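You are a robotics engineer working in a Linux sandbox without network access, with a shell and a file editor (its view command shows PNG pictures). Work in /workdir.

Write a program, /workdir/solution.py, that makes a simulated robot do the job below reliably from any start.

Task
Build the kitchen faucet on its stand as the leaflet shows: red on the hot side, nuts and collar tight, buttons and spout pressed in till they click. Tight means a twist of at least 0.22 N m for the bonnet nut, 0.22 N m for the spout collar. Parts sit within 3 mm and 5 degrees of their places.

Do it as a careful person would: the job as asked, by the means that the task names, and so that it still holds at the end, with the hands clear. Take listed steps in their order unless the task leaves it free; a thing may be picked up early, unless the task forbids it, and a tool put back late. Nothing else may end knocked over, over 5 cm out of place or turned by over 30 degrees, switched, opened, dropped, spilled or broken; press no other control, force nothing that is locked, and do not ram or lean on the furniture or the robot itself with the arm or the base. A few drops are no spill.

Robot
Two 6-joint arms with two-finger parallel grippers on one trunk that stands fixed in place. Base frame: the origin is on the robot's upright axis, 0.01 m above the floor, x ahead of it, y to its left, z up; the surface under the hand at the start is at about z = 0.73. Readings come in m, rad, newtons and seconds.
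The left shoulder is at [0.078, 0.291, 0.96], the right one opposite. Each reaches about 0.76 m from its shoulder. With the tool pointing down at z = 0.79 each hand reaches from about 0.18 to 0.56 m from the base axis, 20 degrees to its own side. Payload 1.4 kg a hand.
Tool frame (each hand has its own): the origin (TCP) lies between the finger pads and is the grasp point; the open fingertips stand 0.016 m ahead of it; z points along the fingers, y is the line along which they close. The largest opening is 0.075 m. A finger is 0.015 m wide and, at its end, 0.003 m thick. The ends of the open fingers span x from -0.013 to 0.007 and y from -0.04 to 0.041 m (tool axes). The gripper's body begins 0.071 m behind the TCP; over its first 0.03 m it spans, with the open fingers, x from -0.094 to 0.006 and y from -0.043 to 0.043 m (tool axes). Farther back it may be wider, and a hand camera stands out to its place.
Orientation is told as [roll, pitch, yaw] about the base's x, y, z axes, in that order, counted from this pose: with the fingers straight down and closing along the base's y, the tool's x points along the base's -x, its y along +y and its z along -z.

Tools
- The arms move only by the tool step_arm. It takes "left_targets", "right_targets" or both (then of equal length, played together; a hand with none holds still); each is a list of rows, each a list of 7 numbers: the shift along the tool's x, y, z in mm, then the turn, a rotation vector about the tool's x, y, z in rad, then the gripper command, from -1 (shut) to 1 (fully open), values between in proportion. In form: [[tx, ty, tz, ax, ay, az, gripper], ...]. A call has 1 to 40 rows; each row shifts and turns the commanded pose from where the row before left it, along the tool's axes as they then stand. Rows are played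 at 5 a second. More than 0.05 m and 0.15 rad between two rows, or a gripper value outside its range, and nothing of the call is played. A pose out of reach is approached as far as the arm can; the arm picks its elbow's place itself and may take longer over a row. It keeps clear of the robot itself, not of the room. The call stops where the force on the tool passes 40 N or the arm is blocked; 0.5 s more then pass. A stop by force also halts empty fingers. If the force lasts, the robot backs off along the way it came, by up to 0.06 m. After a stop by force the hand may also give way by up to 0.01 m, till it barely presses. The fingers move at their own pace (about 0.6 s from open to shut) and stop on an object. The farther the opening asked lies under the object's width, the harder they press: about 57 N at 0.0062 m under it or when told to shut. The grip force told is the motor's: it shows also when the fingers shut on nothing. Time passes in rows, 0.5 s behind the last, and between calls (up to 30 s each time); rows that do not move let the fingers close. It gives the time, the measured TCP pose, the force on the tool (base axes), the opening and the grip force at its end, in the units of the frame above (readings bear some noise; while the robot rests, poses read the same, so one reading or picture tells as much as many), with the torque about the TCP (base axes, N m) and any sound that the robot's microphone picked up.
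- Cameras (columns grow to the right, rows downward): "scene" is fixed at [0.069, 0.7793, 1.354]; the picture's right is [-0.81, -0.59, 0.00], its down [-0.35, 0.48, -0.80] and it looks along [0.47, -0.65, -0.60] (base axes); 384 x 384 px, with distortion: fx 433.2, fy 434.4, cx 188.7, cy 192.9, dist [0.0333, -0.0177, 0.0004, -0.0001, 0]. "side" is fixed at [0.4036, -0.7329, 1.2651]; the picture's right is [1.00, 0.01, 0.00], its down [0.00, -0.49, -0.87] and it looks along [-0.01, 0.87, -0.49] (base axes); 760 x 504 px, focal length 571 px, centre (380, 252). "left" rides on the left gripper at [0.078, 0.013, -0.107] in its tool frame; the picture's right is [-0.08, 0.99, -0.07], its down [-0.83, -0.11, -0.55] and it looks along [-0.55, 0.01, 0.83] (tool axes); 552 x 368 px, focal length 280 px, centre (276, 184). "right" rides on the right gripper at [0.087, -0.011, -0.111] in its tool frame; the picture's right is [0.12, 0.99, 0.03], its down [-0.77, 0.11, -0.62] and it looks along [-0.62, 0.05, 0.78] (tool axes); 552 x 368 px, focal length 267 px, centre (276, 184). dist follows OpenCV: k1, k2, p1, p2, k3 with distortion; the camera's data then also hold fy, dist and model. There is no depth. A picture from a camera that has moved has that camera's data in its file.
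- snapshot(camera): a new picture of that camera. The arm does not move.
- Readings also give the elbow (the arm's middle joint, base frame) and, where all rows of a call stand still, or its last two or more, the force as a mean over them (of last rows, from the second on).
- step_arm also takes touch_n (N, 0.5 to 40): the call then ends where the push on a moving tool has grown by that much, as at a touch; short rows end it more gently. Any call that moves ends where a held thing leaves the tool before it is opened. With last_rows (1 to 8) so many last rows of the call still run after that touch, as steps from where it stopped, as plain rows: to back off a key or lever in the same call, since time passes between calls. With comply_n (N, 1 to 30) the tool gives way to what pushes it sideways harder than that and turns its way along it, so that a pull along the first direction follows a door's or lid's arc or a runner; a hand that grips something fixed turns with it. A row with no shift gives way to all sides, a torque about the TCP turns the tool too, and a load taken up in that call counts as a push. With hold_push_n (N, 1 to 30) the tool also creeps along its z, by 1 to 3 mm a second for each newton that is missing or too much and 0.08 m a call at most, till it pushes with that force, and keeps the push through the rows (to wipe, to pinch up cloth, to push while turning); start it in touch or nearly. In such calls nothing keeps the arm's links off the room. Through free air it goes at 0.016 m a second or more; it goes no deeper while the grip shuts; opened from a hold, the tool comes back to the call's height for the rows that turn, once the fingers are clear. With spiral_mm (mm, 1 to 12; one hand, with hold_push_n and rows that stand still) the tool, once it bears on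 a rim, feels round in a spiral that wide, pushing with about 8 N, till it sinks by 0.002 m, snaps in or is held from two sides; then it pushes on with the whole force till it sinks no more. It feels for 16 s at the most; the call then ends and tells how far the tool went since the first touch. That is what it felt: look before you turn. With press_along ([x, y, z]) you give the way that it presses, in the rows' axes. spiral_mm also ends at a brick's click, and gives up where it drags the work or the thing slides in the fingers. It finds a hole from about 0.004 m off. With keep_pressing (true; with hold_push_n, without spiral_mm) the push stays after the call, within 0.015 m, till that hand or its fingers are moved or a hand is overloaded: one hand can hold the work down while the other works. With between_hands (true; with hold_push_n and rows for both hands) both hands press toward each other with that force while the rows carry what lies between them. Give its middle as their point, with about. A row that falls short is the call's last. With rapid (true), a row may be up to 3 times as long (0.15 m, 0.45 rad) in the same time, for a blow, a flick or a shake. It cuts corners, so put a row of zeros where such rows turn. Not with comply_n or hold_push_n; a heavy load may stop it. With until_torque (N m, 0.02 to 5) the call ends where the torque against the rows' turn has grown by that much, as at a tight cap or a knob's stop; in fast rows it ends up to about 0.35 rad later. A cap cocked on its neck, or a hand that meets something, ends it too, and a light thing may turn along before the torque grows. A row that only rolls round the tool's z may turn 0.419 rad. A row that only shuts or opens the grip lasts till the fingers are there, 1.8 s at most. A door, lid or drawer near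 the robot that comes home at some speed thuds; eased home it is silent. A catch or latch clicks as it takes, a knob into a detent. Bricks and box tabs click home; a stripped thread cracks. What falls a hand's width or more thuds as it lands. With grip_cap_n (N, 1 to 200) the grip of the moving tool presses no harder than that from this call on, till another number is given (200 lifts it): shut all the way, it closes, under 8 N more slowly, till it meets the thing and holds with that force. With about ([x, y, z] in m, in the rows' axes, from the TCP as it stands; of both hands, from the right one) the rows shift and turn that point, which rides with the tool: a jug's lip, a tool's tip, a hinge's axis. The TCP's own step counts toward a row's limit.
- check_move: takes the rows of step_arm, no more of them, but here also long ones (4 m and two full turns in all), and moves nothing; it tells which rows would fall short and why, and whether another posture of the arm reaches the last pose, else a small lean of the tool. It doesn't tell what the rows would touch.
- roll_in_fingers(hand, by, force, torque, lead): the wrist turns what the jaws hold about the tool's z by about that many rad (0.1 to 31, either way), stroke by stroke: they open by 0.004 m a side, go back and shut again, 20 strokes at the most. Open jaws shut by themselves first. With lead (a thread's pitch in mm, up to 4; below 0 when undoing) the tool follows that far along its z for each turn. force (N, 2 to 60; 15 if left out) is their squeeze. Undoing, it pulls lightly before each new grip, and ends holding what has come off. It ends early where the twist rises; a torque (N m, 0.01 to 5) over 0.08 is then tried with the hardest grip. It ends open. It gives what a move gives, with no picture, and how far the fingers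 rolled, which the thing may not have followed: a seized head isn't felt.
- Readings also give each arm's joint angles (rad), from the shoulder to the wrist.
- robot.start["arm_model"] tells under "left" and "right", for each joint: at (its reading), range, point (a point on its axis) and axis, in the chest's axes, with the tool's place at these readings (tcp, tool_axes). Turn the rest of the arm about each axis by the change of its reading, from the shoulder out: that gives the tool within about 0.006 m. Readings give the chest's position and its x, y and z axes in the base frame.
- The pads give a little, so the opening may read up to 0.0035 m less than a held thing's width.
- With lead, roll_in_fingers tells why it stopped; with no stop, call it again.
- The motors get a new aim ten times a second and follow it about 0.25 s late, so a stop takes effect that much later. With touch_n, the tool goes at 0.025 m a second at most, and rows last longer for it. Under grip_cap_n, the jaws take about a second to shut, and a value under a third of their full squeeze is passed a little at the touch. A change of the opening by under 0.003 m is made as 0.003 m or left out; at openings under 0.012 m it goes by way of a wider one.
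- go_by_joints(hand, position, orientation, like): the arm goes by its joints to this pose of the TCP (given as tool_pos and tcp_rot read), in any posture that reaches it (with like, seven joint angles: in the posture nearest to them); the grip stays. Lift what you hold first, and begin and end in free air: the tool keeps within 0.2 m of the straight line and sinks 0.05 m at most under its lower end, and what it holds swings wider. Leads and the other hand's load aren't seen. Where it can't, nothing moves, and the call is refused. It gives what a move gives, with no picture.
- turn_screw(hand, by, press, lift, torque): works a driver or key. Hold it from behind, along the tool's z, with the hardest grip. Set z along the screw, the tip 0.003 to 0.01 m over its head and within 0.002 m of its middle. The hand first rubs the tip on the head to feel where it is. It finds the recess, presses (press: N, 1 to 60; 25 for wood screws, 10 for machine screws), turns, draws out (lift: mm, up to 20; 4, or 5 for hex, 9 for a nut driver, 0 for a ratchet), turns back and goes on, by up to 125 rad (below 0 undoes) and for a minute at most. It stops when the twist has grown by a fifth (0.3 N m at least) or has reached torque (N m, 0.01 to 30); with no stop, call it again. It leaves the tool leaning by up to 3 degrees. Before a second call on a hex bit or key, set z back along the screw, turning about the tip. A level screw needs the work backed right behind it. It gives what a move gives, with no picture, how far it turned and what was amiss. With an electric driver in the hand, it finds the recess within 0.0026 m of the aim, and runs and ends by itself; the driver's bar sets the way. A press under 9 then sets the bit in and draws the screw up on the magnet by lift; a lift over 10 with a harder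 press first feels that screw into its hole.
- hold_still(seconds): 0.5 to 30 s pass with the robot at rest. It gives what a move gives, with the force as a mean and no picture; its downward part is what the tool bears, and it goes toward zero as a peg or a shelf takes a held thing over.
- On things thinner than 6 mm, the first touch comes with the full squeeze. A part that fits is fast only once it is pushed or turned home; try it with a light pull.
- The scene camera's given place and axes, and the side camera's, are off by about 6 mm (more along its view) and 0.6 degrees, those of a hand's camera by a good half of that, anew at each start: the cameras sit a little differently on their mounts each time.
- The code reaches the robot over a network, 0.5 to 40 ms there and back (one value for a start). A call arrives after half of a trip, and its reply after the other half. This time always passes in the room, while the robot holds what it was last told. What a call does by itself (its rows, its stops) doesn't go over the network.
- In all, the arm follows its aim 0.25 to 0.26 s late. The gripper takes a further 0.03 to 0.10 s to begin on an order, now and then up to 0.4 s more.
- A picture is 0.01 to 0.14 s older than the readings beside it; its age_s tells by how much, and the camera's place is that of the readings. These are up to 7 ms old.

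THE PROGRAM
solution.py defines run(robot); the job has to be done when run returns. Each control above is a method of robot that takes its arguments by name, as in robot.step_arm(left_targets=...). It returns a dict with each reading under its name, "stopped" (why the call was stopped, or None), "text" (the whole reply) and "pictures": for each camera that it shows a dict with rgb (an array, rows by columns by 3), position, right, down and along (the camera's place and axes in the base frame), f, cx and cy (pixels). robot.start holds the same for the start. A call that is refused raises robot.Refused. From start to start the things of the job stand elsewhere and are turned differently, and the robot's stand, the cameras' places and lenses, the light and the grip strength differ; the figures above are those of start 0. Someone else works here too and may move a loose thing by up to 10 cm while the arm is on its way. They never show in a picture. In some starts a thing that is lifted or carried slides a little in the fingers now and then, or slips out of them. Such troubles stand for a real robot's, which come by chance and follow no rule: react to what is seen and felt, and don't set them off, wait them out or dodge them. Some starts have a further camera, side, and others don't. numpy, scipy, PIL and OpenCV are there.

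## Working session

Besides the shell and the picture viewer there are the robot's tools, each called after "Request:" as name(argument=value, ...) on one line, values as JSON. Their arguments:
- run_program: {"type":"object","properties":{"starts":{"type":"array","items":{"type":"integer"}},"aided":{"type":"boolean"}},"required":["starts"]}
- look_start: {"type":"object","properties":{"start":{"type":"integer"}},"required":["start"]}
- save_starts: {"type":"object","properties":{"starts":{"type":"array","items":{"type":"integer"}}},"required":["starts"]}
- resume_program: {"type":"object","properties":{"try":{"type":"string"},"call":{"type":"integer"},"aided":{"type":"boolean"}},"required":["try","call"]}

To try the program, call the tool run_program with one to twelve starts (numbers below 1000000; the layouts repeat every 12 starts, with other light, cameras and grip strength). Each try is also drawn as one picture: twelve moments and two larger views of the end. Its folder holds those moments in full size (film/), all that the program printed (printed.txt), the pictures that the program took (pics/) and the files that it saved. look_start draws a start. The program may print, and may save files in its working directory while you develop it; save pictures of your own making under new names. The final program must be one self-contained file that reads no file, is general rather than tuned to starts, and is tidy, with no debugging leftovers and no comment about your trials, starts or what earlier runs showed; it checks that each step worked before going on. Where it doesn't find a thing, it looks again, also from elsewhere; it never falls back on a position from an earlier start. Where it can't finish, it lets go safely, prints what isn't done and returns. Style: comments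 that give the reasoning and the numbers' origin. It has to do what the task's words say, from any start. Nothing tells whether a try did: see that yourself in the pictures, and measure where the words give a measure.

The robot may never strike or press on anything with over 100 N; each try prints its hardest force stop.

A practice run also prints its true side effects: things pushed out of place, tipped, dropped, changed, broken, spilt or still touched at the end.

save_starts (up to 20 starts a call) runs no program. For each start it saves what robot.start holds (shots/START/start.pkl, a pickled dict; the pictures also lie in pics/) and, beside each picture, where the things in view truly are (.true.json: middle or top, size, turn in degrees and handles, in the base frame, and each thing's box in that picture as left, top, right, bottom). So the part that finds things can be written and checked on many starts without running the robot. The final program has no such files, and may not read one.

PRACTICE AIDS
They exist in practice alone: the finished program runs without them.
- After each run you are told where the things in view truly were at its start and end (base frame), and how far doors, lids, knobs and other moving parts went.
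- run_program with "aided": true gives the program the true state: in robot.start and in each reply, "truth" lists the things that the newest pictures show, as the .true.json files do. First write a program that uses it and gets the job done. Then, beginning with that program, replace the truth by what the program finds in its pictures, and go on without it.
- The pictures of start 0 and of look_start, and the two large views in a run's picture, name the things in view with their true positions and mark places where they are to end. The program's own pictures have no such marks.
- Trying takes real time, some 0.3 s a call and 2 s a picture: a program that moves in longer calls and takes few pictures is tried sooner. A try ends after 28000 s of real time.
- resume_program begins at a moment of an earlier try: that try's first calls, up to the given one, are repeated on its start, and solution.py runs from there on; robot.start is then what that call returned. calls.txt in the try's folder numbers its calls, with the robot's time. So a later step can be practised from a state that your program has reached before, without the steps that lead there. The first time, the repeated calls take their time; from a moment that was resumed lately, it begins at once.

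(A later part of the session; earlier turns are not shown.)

```bash
cd /workdir; python3 - <<'E'
import json,glob,os,pickle,numpy as np
S=sorted([int(x) for x in os.listdir('shots')],key=lambda s:(s%12,s))
for s in S:
    d={}
    for f in glob.glob(f'shots/{s}/pics/*.true.json'):
        for t in json.load(open(f))['things']:
            d[(t['name'],tuple(t['centre']))]=t
    st=pickle.load(open(f'shots/{s}/start.pkl','rb'))
    pl=[t for t in d.values() if t['name']=='deck plate'][0]
    o=[]
    for k in sorted(d):
        t=d[k];c=np.array(t['centre'][:2]);dl=np.linalg.norm(c-[.06,.3]);dr=np.linalg.norm(c-[.06,-.3])
        n=''.join(w[:2] for w in t['name'].split())
        o.append(f"{n}:{'L' if dl<dr else 'R'}{min(dl,dr)*100:.0f}"+(f"/t{t['tilt']}" if t['tilt']>2 else ''))
    print(s,'side' in st['pictures'],pl['centre'],pl['size'][0],pl['yaw'],st['left']['f'],st['right']['f'],' '.join(o))
E
```

```text
Traceback (most recent call last):
  File "<stdin>", line 15, in <module>
KeyError: 'left'
```

```bash
cd /workdir; cat > tools/starts.py <<'E'
import json,glob,os,pickle,numpy as np
S=sorted([int(x) for x in os.listdir('shots')],key=lambda s:(s%12,s))
for s in S:
    d={}
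    for f in glob.glob(f'shots/{s}/pics/*.true.json'):
        for t in json.load(open(f))['things']:
            d[(t['name'],tuple(t['centre']))]=t
    st=pickle.load(open(f'shots/{s}/start.pkl','rb'))
    pl=[t for t in d.values() if t['name']=='deck plate'][0]
    o=[]
    for k in sorted(d):
        t=d[k];c=np.array(t['centre'][:2]);dl=np.linalg.norm(c-[.06,.3]);dr=np.linalg.norm(c-[.06,-.3])
        n=''.join(w[:2] for w in t['name'].split())
        if min(dl,dr)>.53 or t['tilt']>2:o.append(f"{n}:{'L' if dl<dr else 'R'}{min(dl,dr)*100:.0f}"+(f"/t{t['tilt']}" if t['tilt']>2 else ''))
    print(s,{k[:2]:(v['rgb'].shape[1],int(v['f']),*([v['model']] if 'model' in v else [])) for k,v in st['pictures'].items()},pl['centre'],pl['size'][0],pl['yaw'],' '.join(o))
E
python3 tools/starts.py; python3 -c "
import pickle
for s in (1,8,12):
  st=pickle.load(open(f'/workdir/shots/{s}/start.pkl','rb'));print(st.keys() if s==12 else '',st['left_tool_pos'],st['right_tool_pos'],st['chest position'],st['arm_model']['left']['point'][0])"
```

```text
0 {'sc': (384, 433, 'radial'), 'ri': (552, 267), 'le': (552, 280), 'si': (760, 570)} [0.591, 0.14, 0.748] 0.261 -79.0 depl:L55 gosp:R58 trbe:R54
12 {'sc': (384, 428, 'radial'), 'ri': (552, 261), 'le': (552, 282), 'si': (760, 692)} [0.59, 0.141, 0.748] 0.261 -79.0 depl:L55 gosp:R58 trbe:R54
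24 {'sc': (384, 390, 'radial'), 'ri': (552, 311), 'le': (552, 297), 'si': (760, 633)} [0.59, 0.141, 0.748] 0.261 -79.0 depl:L55 gosp:R58 trbe:R54
1 {'sc': (384, 392, 'radial'), 'ri': (552, 259), 'le': (552, 260), 'si': (760, 692)} [0.61, 0.041, 0.752] 0.262 -86.0 bonu:L65 depl:L61 fale:R61
13 {'sc': (384, 397, 'radial'), 'ri': (552, 287), 'le': (552, 311), 'si': (760, 692)} [0.61, 0.042, 0.752] 0.262 -86.0 bonu:L65 depl:L61 fale:R61
25 {'sc': (384, 460, 'radial'), 'ri': (552, 257), 'le': (552, 310), 'si': (760, 692)} [0.61, 0.042, 0.752] 0.262 -86.0 bonu:L65 depl:L61 fale:R61
2 {'sc': (384, 367, 'radial'), 'ri': (552, 309), 'le': (552, 306), 'si': (760, 660)} [0.565, 0.183, 0.757] 0.247 -97.0 cobu:L55 fale:R68 gosp:R55
14 {'sc': (384, 388, 'radial'), 'ri': (552, 253), 'le': (552, 263), 'si': (760, 564)} [0.565, 0.183, 0.757] 0.247 -97.0 cobu:L55 fale:R68 gosp:R55
3 {'sc': (384, 414, 'radial'), 'ri': (552, 255), 'le': (552, 265), 'si': (760, 544)} [0.531, 0.289, 0.752] 0.262 -90.0 gosp:R58 hoca:L55 spco:L58 trbe:L67
15 {'sc': (384, 441, 'radial'), 'ri': (552, 262), 'le': (552, 260), 'si': (760, 692)} [0.531, 0.289, 0.752] 0.262 -90.0 gosp:R58 hoca:L55 spco:L58 trbe:L67
27 {'sc': (384, 508, 'radial'), 'ri': (552, 262), 'le': (552, 259), 'si': (760, 692)} [0.531, 0.289, 0.752] 0.262 -90.0 gosp:R58 hoca:L55 spco:L58 trbe:L67
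4 {'sc': (384, 341, 'radial'), 'ri': (552, 284), 'le': (552, 257), 'si': (760, 665)} [0.623, 0.098, 0.75] 0.257 -107.0 bonu:L58 depl:L60
16 {'sc': (384, 528, 'radial'), 'ri': (552, 303), 'le': (552, 260), 'si': (760, 692)} [0.623, 0.098, 0.75] 0.257 -107.0 bonu:L58 depl:L60
5 {'sc': (384, 491, 'radial'), 'ri': (552, 254), 'le': (552, 266), 'si': (760, 692)} [0.585, 0.202, 0.748] 0.255 -88.0 bonu:L60 depl:L53 fale:L63 gosp:R58
17 {'sc': (384, 361, 'radial'), 'ri': (552, 265), 'le': (552, 314), 'si': (760, 692)} [0.585, 0.202, 0.748] 0.255 -88.0 bonu:L60 depl:L53 fale:L63 gosp:R58
6 {'sc': (384, 350, 'radial'), 'ri': (552, 275), 'le': (552, 311), 'si': (760, 692)} [0.603, 0.185, 0.75] 0.245 -83.0 depl:L56 spco:L62 trbe:R61
18 {'sc': (384, 358, 'radial'), 'ri': (552, 301), 'le': (552, 261), 'si': (760, 533)} [0.603, 0.185, 0.75] 0.245 -83.0 depl:L56 spco:L62 trbe:R61
7 {'sc': (384, 513, 'radial'), 'ri': (552, 275), 'le': (552, 255), 'si': (760, 619)} [0.642, 0.163, 0.748] 0.261 -106.0 cobu:L62 depl:L60 gosp:R56 trbe:R70
19 {'sc': (384, 362, 'radial'), 'ri': (552, 264), 'le': (552, 314), 'si': (760, 591)} [0.642, 0.163, 0.748] 0.261 -106.0 cobu:L62 depl:L60 gosp:R56 trbe:R70
8 {'sc': (384, 371, 'radial'), 'ri': (552, 315), 'le': (552, 311), 'si': (760, 601)} [0.418, 0.55, 0.762] 0.252 -60.0 cobu:L56 gosp:L59 trbe:L70
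20 {'sc': (384, 484, 'radial'), 'ri': (552, 266), 'le': (552, 301), 'si': (760, 586)} [0.418, 0.55, 0.762] 0.252 -60.0 cobu:L56 gosp:L59 le:L68 trbe:L70
32 {'sc': (384, 516, 'radial'), 'ri': (552, 275), 'le': (552, 304), 'si': (760, 692)} [0.418, 0.55, 0.762] 0.252 -60.0 cobu:L56 gosp:L59 trbe:L70
44 {'sc': (384, 510, 'radial'), 'ri': (552, 260), 'le': (552, 258), 'si': (760, 592)} [0.418, 0.55, 0.762] 0.252 -60.0 cobu:L56 gosp:L59 trbe:L70
56 {'sc': (384, 509, 'radial'), 'ri': (552, 284), 'le': (552, 281), 'si': (760, 623)} [0.418, 0.55, 0.762] 0.252 -60.0 cobu:L56 gosp:L59 trbe:L70
9 {'sc': (384, 354, 'radial'), 'ri': (552, 308), 'le': (552, 258), 'si': (760, 654)} [0.568, 0.212, 0.755] 0.247 -68.0 bonu:L63 gosp:R58 trbe:R64
21 {'sc': (384, 518, 'radial'), 'ri': (552, 295), 'le': (552, 314), 'si': (760, 650)} [0.568, 0.212, 0.755] 0.247 -68.0 bonu:L63 gosp:R58 trbe:R64
10 {'sc': (384, 397, 'radial'), 'ri': (552, 296), 'le': (552, 289), 'si': (760, 692)} [0.626, 0.062, 0.75] 0.25 -87.0 bonu:L66 coca:L57 depl:L61 hobu:L54
22 {'sc': (384, 406, 'radial'), 'ri': (552, 316), 'le': (552, 302), 'si': (760, 692)} [0.626, 0.062, 0.75] 0.25 -87.0 bonu:L66 coca:L57 depl:L61 hobu:L54
34 {'sc': (384, 368, 'radial'), 'ri': (552, 308), 'le': (552, 283), 'si': (760, 664)} [0.626, 0.062, 0.75] 0.25 -87.0 bonu:L66 coca:L57 depl:L61 hobu:L54
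11 {'sc': (384, 443, 'radial'), 'ri': (552, 308), 'le': (552, 292), 'si': (760, 692)} [0.593, 0.295, 0.751] 0.253 -97.0 cobu:L62 depl:L53 fale:L58 gosp:R59
23 {'sc': (384, 429, 'radial'), 'ri': (552, 291), 'le': (552, 311), 'si': (760, 692)} [0.593, 0.295, 0.751] 0.253 -97.0 cobu:L62 depl:L53 fale:L58 gosp:R59
35 {'sc': (384, 455, 'radial'), 'ri': (552, 297), 'le': (552, 295), 'si': (760, 692)} [0.593, 0.295, 0.751] 0.253 -97.0 cobu:L62 depl:L53 fale:L58 gosp:R59
 [0.2623, 0.4602, 0.9914] [0.2602, -0.0869, 0.9944] [0.0001, -0.0, 0.96] [0.06, 0.3, -0.0409]
 [0.0701, 0.5718, 0.9914] [0.3966, -0.2966, 0.8821] [-0.0, -0.0, 0.96] [0.06, 0.3, -0.0409]
dict_keys(['stopped', 'text', 'time', 'left_tool_pos', 'left_tcp_rot', 'left_wrist_force', 'left_ft_torque', 'left_width', 'left_finger_force', 'left_joint angles', 'left_elbow', 'right_tool_pos', 'right_tcp_rot', 'right_wrist_force', 'right_ft_torque', 'right_width', 'right_finger_force', 'right_joint angles', 'right_elbow', 'chest position', 'chest axes', 'pictures', 'arm_model']) [0.293, 0.1573, 1.011] [0.3054, -0.1283, 0.9906] [-0.0001, 0.0, 0.9599] [0.06, 0.3, -0.0409]
```

```bash
cd /workdir; python3 - <<'E'
import pickle,numpy as np
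from scipy.spatial.transform import Rotation as Rot
np.set_printoptions(precision=4,suppress=True,linewidth=150)
for s in (0,8):
  st=pickle.load(open(f'shots/{s}/start.pkl','rb'))
  for h in ('left','right'):
    m=st['arm_model'][h];I=[0,1,3,4,5,6]
    at=np.array(m['at'])[I];P=np.array(m['point'])[I];A=np.array(m['axis'])[I]
    q=np.array([0,0,np.pi/2,np.pi/2,np.pi/2,0])
    R=np.eye(3);t=np.zeros(3)
    print(h)
    for i in range(6):
        print(R@P[i]+t,R@A[i])
        Ri=Rot.from_rotvec(A[i]/np.linalg.norm(A[i])*(q[i]-at[i])).as_matrix()
        t=t+R@(P[i]-Ri@P[i]);R=R@Ri
    print(R@m['tcp']+t,(R@np.array(m['tool_axes']).T).ravel())
E
```

```text
left
[ 0.06    0.3    -0.0409] [ 0.  0. -1.]
[0.08 0.3  0.  ] [-0.0001  1.      0.    ]
[0.08   0.2999 0.264 ] [-0.0001  1.     -0.    ]
[0.3251 0.3    0.324 ] [-0.0001  1.      0.    ]
[0.3645 0.3    0.25  ] [ 1.      0.0001 -0.0002]
[0.325  0.3    0.2147] [0.0003 0.     1.    ]
[0.2809 0.3    0.0837] [-1.0001 -0.0001 -0.0003 -0.0001  1.     -0.      0.0002 -0.0001 -1.    ]
right
[ 0.06   -0.3    -0.0409] [0. 0. 1.]
[ 0.08 -0.3   0.  ] [0. 1. 0.]
[ 0.08  -0.3    0.264] [ 0.  1. -0.]
[ 0.325 -0.3    0.324] [0. 1. 0.]
[ 0.3645 -0.3     0.25  ] [-1.      0.      0.0001]
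[ 0.325  -0.3     0.2147] [-0.0001  0.     -1.    ]
[ 0.281  -0.3     0.0837] [-1.      0.0001 -0.0001  0.0001  1.      0.      0.0001 -0.     -1.    ]
left
[ 0.06    0.3    -0.0409] [ 0.  0. -1.]
[0.08 0.3  0.  ] [-0.0001  1.      0.    ]
[0.0799 0.3    0.264 ] [-0.0001  1.     -0.    ]
[0.3249 0.3    0.3241] [-0.0001  1.     -0.    ]
[0.3645 0.3    0.25  ] [1.     0.0001 0.0002]
[0.325  0.3    0.2148] [-0.0001  0.      1.    ]
[0.281  0.2999 0.0837] [-1.      0.      0.0001 -0.      1.     -0.     -0.0002  0.     -1.    ]
right
[ 0.06   -0.3    -0.0409] [0. 0. 1.]
[ 0.08 -0.3   0.  ] [0. 1. 0.]
[ 0.08   -0.3     0.2639] [0. 1. 0.]
[ 0.325 -0.3    0.324] [0. 1. 0.]
[ 0.3645 -0.3     0.25  ] [-1.  0. -0.]
[ 0.325  -0.3     0.2147] [ 0.0001 -0.     -1.    ]
[ 0.281  -0.3     0.0837] [-1.     -0.      0.0001  0.      1.     -0.     -0.      0.0001 -1.    ]
```

```bash
cd /workdir; cat > lib0.py <<'E'
import numpy as np, pickle, time, cv2
from scipy.spatial.transform import Rotation as Rot
np.set_printoptions(precision=4,suppress=True,linewidth=170)
R0=np.diag([-1.,1,-1])
def rpy(r): return Rot.from_euler('xyz',r).as_matrix()@R0
def torpy(R): return Rot.from_matrix(R@R0).as_euler('xyz')
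def rv(v): return Rot.from_rotvec(v).as_matrix()
SIGN={'left':np.array([-1,1,1,1,1,1.]),'right':np.array([1,1,1,1,-1,-1.])}
ZERO=np.array([0,0,np.pi/2,np.pi/2,np.pi/2,0])
BASE={'left':np.array([.06,.3,.96]),'right':np.array([.06,-.3,.96])}
AX=np.array([[0,0,1],[0,1,0],[0,1,0],[0,1,0],[1,0,0],[0,0,1.]])
LINK=np.array([[.02,0,0],[0,0,.264],[.245,0,.06],[0,0,-.074],[0,0,0],[-.044,0,-.1663]])
def canon(h,q7): return (np.array(q7)[[0,1,3,4,5,6]]-ZERO)*SIGN[h]
def fk(h,t,full=False):
    p=BASE[h].copy();R=np.eye(3);P=[];A=[];Rs=[]
    for i in range(6):
        P.append(p);A.append(R@AX[i]);R=R@rv(AX[i]*t[i]);p=p+R@LINK[i];Rs.append(R)
    if full: return p,R@R0,np.array(P),np.array(A),Rs
    return p,R@R0
def jac(h,t):
    p,R,P,A,_=fk(h,t,True)
    return np.vstack([np.cross(A,p-P).T,A.T])
def ik(h,p,R):
    M=R@R0;W=p-M@LINK[5]-BASE[h]
    t1=np.arctan2(W[1],W[0]);N=rv([0,0,-t1])@M
    s,t5,t6=Rot.from_matrix(N).as_euler('YXZ')
    r=np.hypot(W[0],W[1])-.02+.074*np.sin(s);z=W[2]+.074*np.cos(s)
    a=.264;b=np.hypot(.245,.06);d=np.hypot(r,z)
    if d>a+b: return None
    el=np.arccos((d*d-a*a-b*b)/(2*a*b))
    t2=np.arctan2(r,z)-np.arctan2(b*np.sin(el),a+b*np.cos(el))
    t3=el-np.arctan2(.245,.06)
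    return np.array([t1,t2,t3,s-t2-t3,t5,t6])
LOG=[]
class Rec:
    def __init__(s,r): s._r=r;s.start=r.start;s.Refused=r.Refused;s._add('start',{},r.start)
    def _add(s,n,kw,r):
        d=dict(r);d['pictures']={c:{**p,'rgb':cv2.imencode('.png',p['rgb'])[1].tobytes()} for c,p in r.get('pictures',{}).items()}
        LOG.append([n,kw,d,{}])
    def __getattr__(s,n):
        def f(**kw):
            r=getattr(s._r,n)(**kw);s._add(n,kw,r);return r
        return f
class Arm:
    def __init__(s,robot,h):
        s.r=robot;s.h=h;s.last=robot.start;s.g=1.
        s.cp,s.cR=s.p.copy(),s.R.copy()
    @property
    def p(s): return np.array(s.last[s.h+'_tool_pos'])
    @property
    def R(s): return rpy(s.last[s.h+'_tcp_rot'])
    @property
    def t(s): return canon(s.h,s.last[s.h+'_joint angles'])
    def play(s,poses,**kw):
        rows=[]
        for p,R in poses:
            rows.append([float(x) for x in (*(s.cR.T@(p-s.cp)*1000),*Rot.from_matrix(s.cR.T@R).as_rotvec(),s.g)]);s.cp,s.cR=p,R
        s.last=s.r.step_arm(**{s.h+'_targets':rows},**kw)
        LOG[-1][3].update(h=s.h,cp=s.cp,cR=s.cR)
        ex=[l for l in s.last['text'].split('\n') if not l.startswith(('time','left_','right_','chest','left joints','right joints'))]
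        if ex or s.last['stopped']: print(len(LOG)-1,s.last['stopped'],ex)
        return s.last
    def goj(s,t,still=0,step=.04,**kw):
        t0=ik(s.h,s.cp,s.cR);n=1
        while True:
            ps=[fk(s.h,t0+(t-t0)*k/n) for k in range(n+1)]
            if all(np.linalg.norm(a[0]-b[0])<step and Rot.from_matrix(a[1].T@b[1]).magnitude()<.14 for a,b in zip(ps,ps[1:])):break
            n+=1
        return s.play(ps[1:]+[ps[-1]]*still,**kw)
    def go(s,p,R,**kw):
        t=ik(s.h,np.array(p,float),R)
        if t is None or t[3]>-.04: print('unreachable',p,t);return
        return s.goj(t,**kw)
    def snap(s,cam=None):
        return s.r.snapshot(camera=cam or s.h)
def run(robot):
    try: main(Rec(robot))
    finally: pickle.dump(LOG,open('log.pkl','wb'))
E
cat lib0.py > solution.py; cat >> solution.py <<'E'
def main(robot):
    rng=np.random.default_rng(0)
    for h,y in (('left',.3),('right',-.3)):
        A=Arm(robot,h)
        t0=time.time()
        A.go([.42,y,.90],rpy([0,-.3,0]))
        c=ik(h,A.cp,A.cR)
        for k in range(30):
            A.goj(c+rng.uniform(-.06,.06,6),still=0 if k<15 else 3)
        d=np.array([1,1,-1,1,1,1.])
        for k in list(range(-15,15))+list(range(15,-15,-1)):
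            A.goj(c+d*k*.004)
        print(time.time()-t0)
        for k in range(3):
            A.last=robot.hold_still(seconds=2);print(A.t,A.p)
E
```

```text
(no output)
```

Request:
run_program(starts=[0,1,2])

```text
start 0: the program ran to its end; ended at 172 s after 188 calls; force stops 0; side effects: none; picture: runs/004_start0/film.png
truly, at the start (base frame, m): deck plate middle [0.591, 0.14, 0.748], turned -79.0 degrees; hot cartridge middle [0.318, 0.411, 0.761], turned 73.0 degrees; trim bell middle [0.548, -0.078, 0.747], turned -118.0 degrees; faucet lever middle [0.342, 0.079, 0.738], turned 149.0 degrees; cold cartridge middle [0.525, 0.473, 0.761], turned -48.0 degrees; trim bell middle [0.397, -0.263, 0.747], turned 13.0 degrees; faucet lever middle [0.37, -0.053, 0.738], turned 108.0 degrees; bonnet nut middle [0.229, 0.372, 0.739], turned -168.0 degrees; hot button middle [0.532, 0.294, 0.736], turned -15.0 degrees; bonnet nut middle [0.386, 0.131, 0.739], turned -21.0 degrees; cold button middle [0.486, 0.432, 0.736], turned -110.0 degrees; spout collar middle [0.408, 0.36, 0.743], turned -81.0 degrees; gooseneck spout middle [0.637, -0.205, 0.821], turned -173.0 degrees
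truly, at the end (base frame, m): deck plate middle [0.591, 0.14, 0.748], turned -79.0 degrees; hot cartridge middle [0.318, 0.411, 0.761], turned 73.0 degrees; trim bell middle [0.548, -0.078, 0.747], turned -118.0 degrees; faucet lever middle [0.342, 0.079, 0.738], turned 149.0 degrees; cold cartridge middle [0.525, 0.473, 0.761], turned -48.0 degrees; trim bell middle [0.397, -0.263, 0.747], turned 13.0 degrees; faucet lever middle [0.37, -0.053, 0.738], turned 108.0 degrees; bonnet nut middle [0.229, 0.372, 0.739], turned -168.0 degrees; hot button middle [0.532, 0.294, 0.736], turned -15.0 degrees; bonnet nut middle [0.386, 0.131, 0.739], turned -21.0 degrees; cold button middle [0.486, 0.432, 0.736], turned -110.0 degrees; spout collar middle [0.408, 0.36, 0.743], turned -81.0 degrees; gooseneck spout middle [0.637, -0.205, 0.821], turned -173.0 degrees; leaflet middle [0.789, 0.292, 0.859], turned -74.0 degrees
49.444254875183105
[-0.049   0.237   0.3032 -0.8728 -0.0468 -0.044 ] [0.4187 0.2765 0.9004]
[-0.049   0.237   0.3032 -0.8728 -0.0468 -0.044 ] [0.4187 0.2765 0.9004]
[-0.049   0.237   0.3032 -0.8728 -0.0468 -0.044 ] [0.4187 0.2765 0.9004]
49.989728689193726
[-0.051   0.23    0.3102 -0.8758 -0.0382 -0.045 ] [ 0.4184 -0.3225  0.9009]
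[-0.051   0.23    0.3102 -0.8758 -0.0382 -0.045 ] [ 0.4184 -0.3225  0.9009]
[-0.051   0.23    0.3102 -0.8758 -0.0382 -0.045 ] [ 0.4184 -0.3225  0.9009]

start 1: the program ran to its end; ended at 177 s after 188 calls; force stops 0; side effects: none; picture: runs/004_start1/film.png
truly, at the start (base frame, m): deck plate middle [0.61, 0.041, 0.752], turned -86.0 degrees; hot cartridge middle [0.429, 0.2, 0.765], turned -2.0 degrees; trim bell middle [0.409, 0.427, 0.751], turned 92.0 degrees; faucet lever middle [0.658, -0.171, 0.742], turned -84.0 degrees; cold cartridge middle [0.384, 0.283, 0.765], turned -174.0 degrees; trim bell middle [0.438, -0.297, 0.751], turned 77.0 degrees; faucet lever middle [0.35, 0.061, 0.742], turned 110.0 degrees; bonnet nut middle [0.697, 0.403, 0.743], turned 101.0 degrees; hot button middle [0.474, 0.266, 0.74], turned 54.0 degrees; bonnet nut middle [0.5, 0.318, 0.743], turned 116.0 degrees; cold button middle [0.447, 0.291, 0.74], turned -150.0 degrees; spout collar middle [0.39, -0.174, 0.747], turned -42.0 degrees; gooseneck spout middle [0.571, -0.304, 0.825], turned 175.0 degrees
truly, at the end (base frame, m): deck plate middle [0.61, 0.041, 0.752], turned -86.0 degrees; hot cartridge middle [0.429, 0.2, 0.765], turned -2.0 degrees; trim bell middle [0.409, 0.427, 0.751], turned 92.0 degrees; faucet lever middle [0.658, -0.171, 0.742], turned -84.0 degrees; cold cartridge middle [0.384, 0.283, 0.765], turned -174.0 degrees; trim bell middle [0.438, -0.297, 0.751], turned 77.0 degrees; faucet lever middle [0.35, 0.061, 0.742], turned 110.0 degrees; bonnet nut middle [0.697, 0.403, 0.743], turned 101.0 degrees; hot button middle [0.474, 0.266, 0.74], turned 54.0 degrees; bonnet nut middle [0.5, 0.318, 0.743], turned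 116.0 degrees; cold button middle [0.447, 0.291, 0.74], turned -150.0 degrees; spout collar middle [0.39, -0.174, 0.747], turned -42.0 degrees; gooseneck spout middle [0.571, -0.304, 0.825], turned 175.0 degrees; leaflet middle [0.801, 0.136, 0.858], turned -98.0 degrees
52.59545016288757
[-0.049   0.232   0.3072 -0.8708 -0.0458 -0.042 ] [0.4179 0.2768 0.9014]
[-0.049   0.232   0.3072 -0.8708 -0.0458 -0.042 ] [0.4179 0.2768 0.9014]
[-0.049   0.232   0.3072 -0.8708 -0.0458 -0.042 ] [0.4179 0.2768 0.9014]
52.72190189361572
[-0.049   0.234   0.3122 -0.8778 -0.0452 -0.04  ] [ 0.4176 -0.323   0.8991]
[-0.049   0.234   0.3122 -0.8778 -0.0452 -0.04  ] [ 0.4176 -0.323   0.8991]
[-0.049   0.234   0.3122 -0.8778 -0.0452 -0.04  ] [ 0.4176 -0.323   0.8991]

start 2: the program ran to its end; ended at 179 s after 188 calls; force stops 0; side effects: none; picture: runs/004_start2/film.png
truly, at the start (base frame, m): deck plate middle [0.565, 0.183, 0.757], turned -97.0 degrees; hot cartridge middle [0.387, 0.553, 0.768], turned 133.0 degrees; trim bell middle [0.497, -0.162, 0.755], turned -3.0 degrees; faucet lever middle [0.333, 0.168, 0.747], turned -34.0 degrees; cold cartridge middle [0.475, 0.51, 0.768], turned -83.0 degrees; trim bell middle [0.464, -0.018, 0.755], turned -14.0 degrees; faucet lever middle [0.723, -0.144, 0.747], turned -44.0 degrees; bonnet nut middle [0.227, 0.193, 0.748], turned 27.0 degrees; hot button middle [0.5, 0.36, 0.745], turned 147.0 degrees; bonnet nut middle [0.405, 0.403, 0.748], turned -30.0 degrees; cold button middle [0.581, 0.462, 0.745], turned -129.0 degrees; spout collar middle [0.304, 0.454, 0.752], turned 69.0 degrees; gooseneck spout middle [0.594, -0.168, 0.826], turned -175.0 degrees
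truly, at the end (base frame, m): deck plate middle [0.565, 0.183, 0.757], turned -97.0 degrees; hot cartridge middle [0.387, 0.553, 0.768], turned 133.0 degrees; trim bell middle [0.497, -0.162, 0.755], turned -3.0 degrees; faucet lever middle [0.333, 0.168, 0.747], turned -34.0 degrees; cold cartridge middle [0.475, 0.51, 0.768], turned -83.0 degrees; trim bell middle [0.464, -0.018, 0.755], turned -14.0 degrees; faucet lever middle [0.723, -0.144, 0.747], turned -44.0 degrees; bonnet nut middle [0.227, 0.193, 0.748], turned 27.0 degrees; hot button middle [0.5, 0.36, 0.745], turned 147.0 degrees; bonnet nut middle [0.405, 0.403, 0.748], turned -30.0 degrees; cold button middle [0.581, 0.462, 0.745], turned -129.0 degrees; spout collar middle [0.304, 0.454, 0.752], turned 69.0 degrees; gooseneck spout middle [0.594, -0.168, 0.826], turned -175.0 degrees; leaflet middle [0.795, 0.169, 0.871], turned -98.0 degrees
52.970524072647095
[-0.049   0.234   0.3142 -0.8798 -0.0418 -0.042 ] [0.4176 0.2776 0.8992]
[-0.049   0.234   0.3142 -0.8798 -0.0418 -0.042 ] [0.4176 0.2776 0.8992]
[-0.049   0.234   0.3142 -0.8798 -0.0418 -0.042 ] [0.4176 0.2776 0.8992]
52.571117877960205
[-0.051   0.236   0.3072 -0.8728 -0.0432 -0.04  ] [ 0.4179 -0.3233  0.9002]
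[-0.051   0.236   0.3072 -0.8728 -0.0432 -0.04  ] [ 0.4179 -0.3233  0.9002]
[-0.051   0.236   0.3072 -0.8728 -0.0432 -0.04  ] [ 0.4179 -0.3233  0.9002]
```

```bash
cd /workdir; ls runs
```

```text
002_start0
004_start0
004_start1
004_start2
```

```bash
cd /workdir; cat > /tmp/a.py <<'E'
import sys;sys.path.insert(0,'/workdir')
from lib0 import *
np.set_printoptions(precision=1)
for s in (0,1,2):
  L=pickle.load(open(f'runs/004_start{s}/log.pkl','rb'))
  for h in ('left','right'):
    C=[];T=[];U=[]
    for n,kw,r,x in L:
        if x.get('h')==h:
            t=canon(h,r[h+'_joint angles']);C.append(ik(h,x['cp'],x['cR']));T.append(t)
            U.append(jac(h,t).T@np.r_[r[h+'_wrist_force'],r[h+'_ft_torque']])
    C,T,U=map(np.array,(C,T,U));E=(C-T)*1000;dT=np.diff(T,axis=0,prepend=T[:1])*1000;dC=np.diff(C,axis=0,prepend=C[:1])*1000
    if s==0 and h=='left':
        for k in list(range(8,22))+list(range(54,76)): print(k,np.round(dC[k]).astype(int),np.round(dT[k]).astype(int),np.round(E[k]).astype(int),np.round(U[k]*100).astype(int))
    print(s,h,'pos',np.array([np.median(E[dT[:,j]>3,j]) for j in range(6)]),'neg',np.array([np.median(E[dT[:,j]<-3,j]) for j in range(6)]),'k',np.array([np.polyfit(E[:,j]/1000,U[:,j],1)[0] for j in range(6)]))
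    print(np.abs([ (fk(h,canon(h,r[h+'_joint angles']))[0]-r[h+'_tool_pos'])*1000 for n,kw,r,x in L if x.get('h')==h]).mean(0))
E
python3 /tmp/a.py
```

```text
8 [ 13 -66 -65  64 -41  36] [  1 -21 -44  23 -28  10] [  1 -33 -12  24 -19  15] [ 18  31 -25 -45  13  -7]
9 [-61  59  47 -78  78 -68] [-52  11  25 -37  35 -38] [ -8  16  11 -17  24 -15] [  6 -54 -41   2  -1   6]
10 [ 30 -82 -40  67 -78  -1] [ 16 -44  -2  21 -32  -7] [  6 -22 -28  29 -22  -9] [-5 69 65  9  0  6]
11 [  8   6 -43 -26   8  74] [  9  -7 -52   7  -8  40] [  6  -9 -19  -4  -5  26] [-25  34  66  40  -5  -1]
12 [-25  89  33 -57  40  31] [-14  72  -2 -40  17  43] [ -5   8  16 -21  17  13] [ 32  30   5  -6  15 -10]
13 [29  1 16 38 -1  8] [12  3 10  5  4 11] [12  6 22 13 12 10] [-21 -66 -68 -25 -13  -3]
14 [ 61 -59  31   9 -11 -25] [ 66 -23  41   9   0  -2] [  7 -30  12  12   1 -13] [   6  -41 -141 -103   -1    2]
15 [-64  33  -6  52 -50  -7] [-57  -5   0  35 -30  -5] [  0   8   7  29 -18 -15] [-11 -63 -50  -7   0   6]
16 [ 62  28 -84  -8 104  27] [ 54  16 -55  10  73   3] [  7  20 -22  11  13  10] [-23   7  88  73 -12  -1]
17 [-93   1 105  -5 -60 -87] [-86   7  69   2 -33 -61] [  0  13  14   4 -15 -16] [ 10 -76 -63  -7  10   1]
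18 [ 78  -6 -75 -34  -4  84] [ 70   0 -39 -18  -9  56] [  8   8 -22 -12 -10  12] [ 24  76 141  80  14  -4]
19 [ -91  -23   42  -61   33 -110] [-79  -2   9 -59   4 -87] [ -4 -13  11 -14  19 -11] [ -32  -43 -112  -71  -18    8]
20 [ 86 -26  38   5  15   6] [ 84 -17  38  -7  17   2] [ -2 -23  11  -3  17  -7] [  -6  -43 -150 -105   -7    3]
21 [-50 -10   4  60 -70  21] [-45 -14   7  44 -42   3] [ -7 -19   8  13 -11  11] [-16 -28 -85 -61  -7   1]
54 [ 4  4 -4  4  4  4] [ 6  9 -7  5  4  6] [  9  20 -24  18  16   9] [  1  40 137  94   1  -4]
55 [ 4  4 -4  4  4  4] [ 1  3 -5  7 10  5] [ 12  21 -23  15  10   8] [-29  39 126  86 -18  -1]
56 [ 4  4 -4  4  4  4] [ 6  7 -5  5  2  2] [ 10  18 -22  14  12  10] [ -3  43 156 110  -3  -6]
57 [ 4  4 -4  4  4  4] [1 0 0 2 7 5] [ 13  22 -26  16   9   9] [  6  35 114  75   2  -4]
58 [ 4  4 -4  4  4  4] [  7  10 -11   5   0   3] [ 10  16 -19  15  13  10] [-17  51 133  86 -12   1]
59 [ 4  4 -4  4  4  4] [4 0 0 2 3 0] [ 10  20 -23  17  14  14] [ 12  76 158  90   1  -4]
60 [ 4  4 -4  4  4  4] [ 0  2 -5  7  7 11] [ 14  22 -22  14  11   7] [-26  54 147  99 -16  -6]
61 [ 4  4 -4  4  4  4] [ 9  5 -5  3  0  2] [  9  21 -21  15  15   9] [-22  36 110  73 -13  -1]
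62 [-4 -4  4 -4 -4 -4] [-2  0 -2  2  0  1] [  7  17 -15   9  11   4] [ 13  67 162 100   4  -6]
63 [-4 -4  4 -4 -4 -4] [0 0 2 0 0 0] [  3  13 -13   5   7   0] [-6  9 84 68 -5 -1]
64 [-4 -4  4 -4 -4 -4] [-2  0  0  0 -2  0] [ 1  9 -9  1  5 -4] [15 29 65 39  5 -1]
65 [-4 -4  4 -4 -4 -4] [-2  0  0  0  0  0] [-1  5 -5 -3  1 -8] [-4 44 88 51  0 -1]
66 [-4 -4  4 -4 -4 -4] [-5  0  0  0  0 -1] [  0   1  -1  -7  -3 -11] [-10  -8  -8   0  -6   2]
67 [-4 -4  4 -4 -4 -4] [-2  0  0 -2  0  0] [ -2  -3   3  -9  -7 -15] [  2 -15 -53 -34  -2   2]
68 [-4 -4  4 -4 -4 -4] [-3  0  0 -1 -1 -2] [ -3  -7   7 -12 -10 -17] [  45  -50 -105  -60   21    1]
69 [-4 -4  4 -4 -4 -4] [-2 -1  2 -6 -2 -4] [ -5 -10   9 -10 -12 -17] [   5  -27 -105  -72    5    6]
70 [-4 -4  4 -4 -4 -4] [-7  0  7 -7 -2 -7] [ -2 -14   6  -7 -14 -14] [ 10 -15 -85 -64   9   5]
71 [-4 -4  4 -4 -4 -4] [-2  0  0  0 -3 -3] [ -4 -18  10 -11 -15 -15] [ 34 -50 -97 -51  15   5]
72 [-4 -4  4 -4 -4 -4] [-3  0  0 -1 -7 -2] [ -5 -22  14 -14 -12 -17] [  16  -29 -104  -72   10    3]
73 [-4 -4  4 -4 -4 -4] [ -5  -2  14 -11  -4  -7] [ -4 -24   4  -7 -12 -14] [ 12 -19 -99 -72   7   3]
74 [-4 -4  4 -4 -4 -4] [-6 -4  0 -3 -3 -3] [ -2 -24   8  -8 -13 -15] [ 38 -18 -87 -66  19  -1]
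75 [-4 -4  4 -4 -4 -4] [-3 -1  0 -2 -2  0] [ -3 -27  12 -10 -15 -19] [  -2  -47 -183 -132    2    8]
0 left pos [ 8.2 15.8 10.4 15.5 14.8 10. ] neg [ -4.  -22.8 -21.6  -8.5 -11.3 -14. ] k [-20.6  12.3 -62.1  30.5  -6.1  -2.2]
[0.2 0.2 0.2]
0 right pos [ 9.  19.7  9.4 15.6 13.2 12. ] neg [ -6.  -22.6 -20.6 -12.5 -17.3 -13. ] k [-22.2  11.7 -63.4  39.3  -5.2  -1.9]
[0.2 0.2 0.2]
1 left pos [ 8.  17.7 11.8 15.5 12.8 15. ] neg [ -6.  -23.3 -20.6 -14.5 -13.8 -16. ] k [-15.   10.9 -59.2  32.   -5.1  -2.3]
[0.2 0.2 0.2]
1 right pos [ 8.3 18.2  9.4 12.5 11.2 13.5] neg [ -5.  -24.7 -21.6 -11.6 -12.8 -14.3] k [-18.7  12.3 -62.   33.9  -6.1  -2.3]
[0.2 0.2 0.2]
2 left pos [ 8.  19.7 12.3 15.3 11.8 13. ] neg [ -6.  -23.3 -23.6  -9.5 -13.2 -11.9] k [-18.4   9.  -56.3  40.2  -5.6  -1.9]
[0.2 0.2 0.2]
2 right pos [ 9.  17.1 10.7 13.4  8.2 10. ] neg [ -6.1 -23.2 -17.6 -14.  -12.  -14.7] k [-20.1  10.8 -63.8  33.6  -7.7  -1.8]
[0.2 0.2 0.2]
```

```bash
cd /workdir; cat lib0.py > solution.py; cat >> solution.py <<'E'
def main(robot):
    rng=np.random.default_rng(0)
    h='left'
    A=Arm(robot,h)
    mode=int(round(robot.start['pictures']['left']['f']))
    A.go([.45,.3,.90],rpy([0,-.3,0]))
    c=ik(h,A.cp,A.cR)
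    D=np.array([7,20,16,13,13,13])*1e-3
    def tag(**k): LOG[-1][3].update(k)
    if mode==280:
        for step in (.04,.005,.002):
          for k in range(8):
            A.go([.45,.3,.93],rpy([0,-.3,0]))
            A.go([.45,.3,.90],rpy([0,-.3,0]),step=step);tag(e=f'rep{step}')
        for k in range(12):
            o=rng.uniform(-.005,.005,3)
            A.go(o+[.45,.3,.93],rpy([0,-.3,0]))
            A.go(o+[.45,.3,.90],rpy([0,-.3,0]),step=.004);tag(e='rnd')
    elif mode==260 or mode==261:
        for name,S,a0,a1,n in (('d1',[1,1,1,1,1,1],2.2,.9,10),('d2',[1,1,-1,1,1,1],2.2,.9,10),('d3',[1,1,-1,1,1,1],1.8,1.0,16),('d4',[1,1,-1,1,1,1],3,.9,6)):
          for k in range(10):
            t=c+rng.uniform(-.015,.015,6)
            A.play([fk(h,t+D*np.array(S)*a*(-1)**i) for i,a in enumerate(np.linspace(a0,a1,n))]+[fk(h,t)],rapid=True);tag(e=name)
    else:
        for k in range(90):
            t=A.t
            a=rng.uniform(.8,2.8,6)*D*np.where(np.abs(t-c)>.03,np.sign(c-t),rng.choice([-1,1],6))
            a*=[[1,1,0,0,0,1],[0,0,1,0,1,0],[0,0,0,1,1,1]][k%3]
            A.play([fk(h,t),fk(h,t+a),fk(h,t)],rapid=True);tag(e='pulse',a=a,t0=t)
E

```

```text
(no output)
```

Request:
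run_program(starts=[0,1,2])

```text
start 0: the program ran to its end; ended at 103 s after 73 calls; force stops 0; side effects: none; picture: runs/005_start0/film.png
truly, at the start (base frame, m): deck plate middle [0.591, 0.14, 0.748], turned -79.0 degrees; hot cartridge middle [0.318, 0.411, 0.761], turned 73.0 degrees; trim bell middle [0.548, -0.078, 0.747], turned -118.0 degrees; faucet lever middle [0.342, 0.079, 0.738], turned 149.0 degrees; cold cartridge middle [0.525, 0.473, 0.761], turned -48.0 degrees; trim bell middle [0.397, -0.263, 0.747], turned 13.0 degrees; faucet lever middle [0.37, -0.053, 0.738], turned 108.0 degrees; bonnet nut middle [0.229, 0.372, 0.739], turned -168.0 degrees; hot button middle [0.532, 0.294, 0.736], turned -15.0 degrees; bonnet nut middle [0.386, 0.131, 0.739], turned -21.0 degrees; cold button middle [0.486, 0.432, 0.736], turned -110.0 degrees; spout collar middle [0.408, 0.36, 0.743], turned -81.0 degrees; gooseneck spout middle [0.637, -0.205, 0.821], turned -173.0 degrees
truly, at the end (base frame, m): deck plate middle [0.591, 0.14, 0.748], turned -79.0 degrees; hot cartridge middle [0.318, 0.411, 0.761], turned 73.0 degrees; trim bell middle [0.548, -0.078, 0.747], turned -118.0 degrees; faucet lever middle [0.342, 0.079, 0.738], turned 149.0 degrees; cold cartridge middle [0.525, 0.473, 0.761], turned -48.0 degrees; trim bell middle [0.397, -0.263, 0.747], turned 13.0 degrees; faucet lever middle [0.37, -0.053, 0.738], turned 108.0 degrees; bonnet nut middle [0.229, 0.372, 0.739], turned -168.0 degrees; hot button middle [0.532, 0.294, 0.736], turned -15.0 degrees; bonnet nut middle [0.386, 0.131, 0.739], turned -21.0 degrees; cold button middle [0.486, 0.432, 0.736], turned -110.0 degrees; spout collar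 middle [0.408, 0.36, 0.743], turned -81.0 degrees; gooseneck spout middle [0.637, -0.205, 0.821], turned -173.0 degrees; leaflet middle [0.789, 0.292, 0.859], turned -74.0 degrees

start 1: the program ran to its end; ended at 116 s after 41 calls; force stops 0; side effects: none; picture: runs/005_start1/film.png
truly, at the start (base frame, m): deck plate middle [0.61, 0.041, 0.752], turned -86.0 degrees; hot cartridge middle [0.429, 0.2, 0.765], turned -2.0 degrees; trim bell middle [0.409, 0.427, 0.751], turned 92.0 degrees; faucet lever middle [0.658, -0.171, 0.742], turned -84.0 degrees; cold cartridge middle [0.384, 0.283, 0.765], turned -174.0 degrees; trim bell middle [0.438, -0.297, 0.751], turned 77.0 degrees; faucet lever middle [0.35, 0.061, 0.742], turned 110.0 degrees; bonnet nut middle [0.697, 0.403, 0.743], turned 101.0 degrees; hot button middle [0.474, 0.266, 0.74], turned 54.0 degrees; bonnet nut middle [0.5, 0.318, 0.743], turned 116.0 degrees; cold button middle [0.447, 0.291, 0.74], turned -150.0 degrees; spout collar middle [0.39, -0.174, 0.747], turned -42.0 degrees; gooseneck spout middle [0.571, -0.304, 0.825], turned 175.0 degrees
truly, at the end (base frame, m): deck plate middle [0.61, 0.041, 0.752], turned -86.0 degrees; hot cartridge middle [0.429, 0.2, 0.765], turned -2.0 degrees; trim bell middle [0.409, 0.427, 0.751], turned 92.0 degrees; faucet lever middle [0.658, -0.171, 0.742], turned -84.0 degrees; cold cartridge middle [0.384, 0.283, 0.765], turned -174.0 degrees; trim bell middle [0.438, -0.297, 0.751], turned 77.0 degrees; faucet lever middle [0.35, 0.061, 0.742], turned 110.0 degrees; bonnet nut middle [0.697, 0.403, 0.743], turned 101.0 degrees; hot button middle [0.474, 0.266, 0.74], turned 54.0 degrees; bonnet nut middle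 [0.5, 0.318, 0.743], turned 116.0 degrees; cold button middle [0.447, 0.291, 0.74], turned -150.0 degrees; spout collar middle [0.39, -0.174, 0.747], turned -42.0 degrees; gooseneck spout middle [0.571, -0.304, 0.825], turned 175.0 degrees; leaflet middle [0.801, 0.136, 0.858], turned -98.0 degrees

start 2: the program ran to its end; ended at 106 s after 91 calls; force stops 0; side effects: none; picture: runs/005_start2/film.png
truly, at the start (base frame, m): deck plate middle [0.565, 0.183, 0.757], turned -97.0 degrees; hot cartridge middle [0.387, 0.553, 0.768], turned 133.0 degrees; trim bell middle [0.497, -0.162, 0.755], turned -3.0 degrees; faucet lever middle [0.333, 0.168, 0.747], turned -34.0 degrees; cold cartridge middle [0.475, 0.51, 0.768], turned -83.0 degrees; trim bell middle [0.464, -0.018, 0.755], turned -14.0 degrees; faucet lever middle [0.723, -0.144, 0.747], turned -44.0 degrees; bonnet nut middle [0.227, 0.193, 0.748], turned 27.0 degrees; hot button middle [0.5, 0.36, 0.745], turned 147.0 degrees; bonnet nut middle [0.405, 0.403, 0.748], turned -30.0 degrees; cold button middle [0.581, 0.462, 0.745], turned -129.0 degrees; spout collar middle [0.304, 0.454, 0.752], turned 69.0 degrees; gooseneck spout middle [0.594, -0.168, 0.826], turned -175.0 degrees
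truly, at the end (base frame, m): deck plate middle [0.565, 0.183, 0.757], turned -97.0 degrees; hot cartridge middle [0.387, 0.553, 0.768], turned 133.0 degrees; trim bell middle [0.497, -0.162, 0.755], turned -3.0 degrees; faucet lever middle [0.333, 0.168, 0.747], turned -34.0 degrees; cold cartridge middle [0.475, 0.51, 0.768], turned -83.0 degrees; trim bell middle [0.464, -0.018, 0.755], turned -14.0 degrees; faucet lever middle [0.723, -0.144, 0.747], turned -44.0 degrees; bonnet nut middle [0.227, 0.193, 0.748], turned 27.0 degrees; hot button middle [0.5, 0.36, 0.745], turned 147.0 degrees; bonnet nut middle [0.405, 0.403, 0.748], turned -30.0 degrees; cold button middle [0.581, 0.462, 0.745], turned -129.0 degrees; spout collar middle [0.304, 0.454, 0.752], turned 69.0 degrees; gooseneck spout middle [0.594, -0.168, 0.826], turned -175.0 degrees; leaflet middle [0.795, 0.169, 0.871], turned -98.0 degrees
```

```bash
cd /workdir; cat > /tmp/a.py <<'E'
import sys;sys.path.insert(0,'/workdir')
from lib0 import *
import collections,glob
np.set_printoptions(precision=1)
G=collections.defaultdict(list);h='left'
for f in glob.glob(f'runs/{sys.argv[1]}_start*/log.pkl'):
  L=pickle.load(open(f,'rb'))
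  for n,kw,r,x in L:
    if 'e' in x:
        t=canon(h,r[h+'_joint angles'])
        if x['e']=='pulse': G['pulse'].append((x['a']*1000,(t-x['t0'])*1000))
        else: G[x['e']].append(np.r_[t-ik(h,x['cp'],x['cR']),r[h+'_tool_pos']-x['cp']]*1000)
for k,v in G.items():
    v=np.array(v)
    if k!='pulse': print(k,'mean',v.mean(0),'sd',v.std(0))
    else:
        for j in range(6):
            a=v[:,0,j];d=v[:,1,j];o=np.argsort(a)
            print(j,'idle sd',d[a==0].std().round(1),' '.join(f'{a[i]:.0f}:{d[i]:.0f}' for i in o if a[i]!=0))
E
python3 /tmp/a.py 005
```

```text
d1 mean [-0.7  1.2  7.   1.3  2.1 -0.1 -2.6 -0.  -2.5] sd [2.1 4.6 6.4 5.2 4.1 4.3 1.6 1.1 2.1]
d2 mean [ 0.1  4.6  4.5 -0.2  1.5 -1.4 -1.6  0.2 -3. ] sd [3.3 5.6 3.9 3.8 4.5 4.9 1.3 1.6 2.1]
d3 mean [-0.3  5.   2.8 -1.   2.3 -3.5 -0.9  0.5 -2.7] sd [2.3 8.4 3.8 3.4 5.5 4.9 1.3 1.7 3. ]
d4 mean [ 1.9  8.5  1.6  1.6  3.5 -0.4 -1.6  1.3 -3.8] sd [2.  4.2 6.8 4.9 4.8 4.5 1.6 1.5 2. ]
0 idle sd 1.2 -19:-1 -18:2 -18:-2 -16:0 -15:0 -14:0 -13:0 -13:-2 -12:0 -12:-1 -11:0 -10:-1 -9:2 -8:-2 -8:0 -6:0 6:2 10:0 11:0 12:1 12:2 13:4 15:5 15:0 15:0 16:2 16:0 18:0 19:0 19:0
1 idle sd 0.3 -52:0 -48:-3 -48:-4 -43:0 -40:0 -39:-2 -35:0 -35:0 -33:0 -31:0 -29:0 -29:0 -27:0 -27:0 -26:0 -22:0 -21:0 24:0 27:-1 29:0 31:0 32:0 37:0 43:5 43:5 45:3 49:10 49:12 50:2 55:13
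2 idle sd 0.6 -44:-5 -42:-3 -41:-2 -38:-2 -36:-9 -36:0 -35:-3 -34:-5 -32:-2 -28:0 -28:-2 -26:0 -26:0 -25:0 -21:-2 -20:0 -14:0 -14:-2 -13:0 13:0 15:0 18:2 19:2 23:0 27:5 30:12 34:8 37:3 43:18 45:18
3 idle sd 1.9 -35:-7 -34:-4 -31:-6 -28:-7 -21:-1 -21:0 -21:0 -20:-6 -20:0 -20:-2 -17:0 -16:0 -15:-2 -14:0 -14:0 -11:0 12:0 12:0 13:0 13:-2 15:2 18:4 20:2 20:2 28:2 30:7 30:7 31:4 31:5 36:7
4 idle sd 0.6 -36:-5 -34:-6 -34:-6 -32:-3 -32:-4 -32:-3 -30:-3 -30:-2 -30:-3 -29:-2 -28:-2 -27:-2 -26:0 -26:-1 -25:-2 -23:-2 -23:0 -22:0 -22:-1 -22:0 -21:0 -21:0 -20:-2 -19:0 -17:0 -16:0 -16:0 -14:0 -13:0 -12:0 -12:0 -11:2 12:0 15:0 15:0 15:0 16:0 16:0 16:0 17:0 19:0 23:0 25:2 25:0 25:2 25:0 27:0 27:2 28:2 28:3 28:2 29:2 29:1 30:2 32:3 33:5 33:5 34:5 35:5 35:6
5 idle sd 0.4 -36:-6 -36:-5 -35:-7 -35:-2 -33:-1 -33:-4 -33:-5 -31:-3 -31:-5 -29:-4 -27:-2 -25:-1 -25:-2 -25:-3 -25:-2 -24:-1 -22:0 -22:0 -22:0 -19:0 -16:0 -15:0 -15:0 -14:0 -14:0 -12:1 -12:0 -12:0 11:0 11:0 13:0 14:0 14:0 14:0 15:0 15:0 16:2 16:0 17:0 17:0 18:0 18:0 19:0 20:0 22:0 23:0 24:3 25:0 27:2 28:3 29:2 30:4 30:5 34:-3 35:9 35:7 36:7 36:5 36:6 36:1
rep0.04 mean [ -4.  -12.4 -15.6  35.3  -6.8   8.9  -3.3  -3.1   7.6] sd [1.4 0.  5.7 5.  0.  3.  1.4 0.6 1.4]
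rep0.005 mean [ -3.  -12.4 -21.   23.4  -6.8   7.    1.3  -2.6   9.4] sd [0.  0.  2.9 2.1 0.  0.  0.5 0.2 0.8]
rep0.002 mean [ -3.  -10.6 -26.3  23.1  -6.8   7.    3.   -2.6  10.8] sd [0.  0.7 1.7 2.3 0.  0.  0.5 0.  0.4]
rnd mean [ -1.5  -3.  -28.3  25.9  -6.1   3.6   2.4  -1.6   8. ] sd [3.1 8.  2.3 1.6 1.4 5.4 0.7 1.1 3.2]
```

```bash
cd /workdir; cat lib0.py > solution.py; cat >> solution.py <<'E'
def ok(t): return t is not None and -3<t[3]<-.09 and abs(t[5])<1.95 and t[2]>-1.1 and t[2]<1.3 and abs(t[4])<1.2
def main(robot):
    rng=np.random.default_rng(1)
    T=robot.start['truth']
    pl=[t for t in T if t['name']=='deck plate'][0];c=np.array(pl['centre'])+[-.09,0,.03]
    sp=[t for t in T if t['name']=='gooseneck spout'][0]['centre']
    arms={h:Arm(robot,h) for h in ('left','right')}
    def park(h): arms[h].goj(np.array([.6 if h=='left' else -.6,0,0,-.15,0,0]))
    park('right')
    for h in ('left','right'):
        A=arms[h];n=0
        while n<(50 if h=='left' else 30):
            az=np.arctan2(*(c-BASE[h])[1::-1])
            R=rv([0,0,az+rng.uniform(-1.2,1.2)])@rv([rng.uniform(-.35,.35),rng.uniform(-.5,.25),0])@R0
            tgt=c+[rng.uniform(-.1,.05),rng.uniform(-.15,.15),0]
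            cam=tgt-R@np.array([-.33,0,.94])*rng.uniform(.2,.36)
            p=cam-R@[.08,0,-.11]
            t=ik(h,p,R)
            if not ok(t) or p[2]<.86 or p[0]>.58 or np.hypot(*(p-sp)[:2])<.22 or p[0]<.28: continue
            A.goj(t);A.snap();n+=1
        if h=='left':
            t0=ik(h,c+[-.02,.03,.11],rpy([0,-.1,0]))
            for j in range(6):
                for sg in (1,-1):
                    e=np.eye(6)[j]
                    A.goj(t0+e*.1*sg);A.goj(t0-e*sg*.012,step=.005);A.snap();LOG[-1][3].update(e=(j,sg))
        park(h)
E
```

```text
(no output)
```

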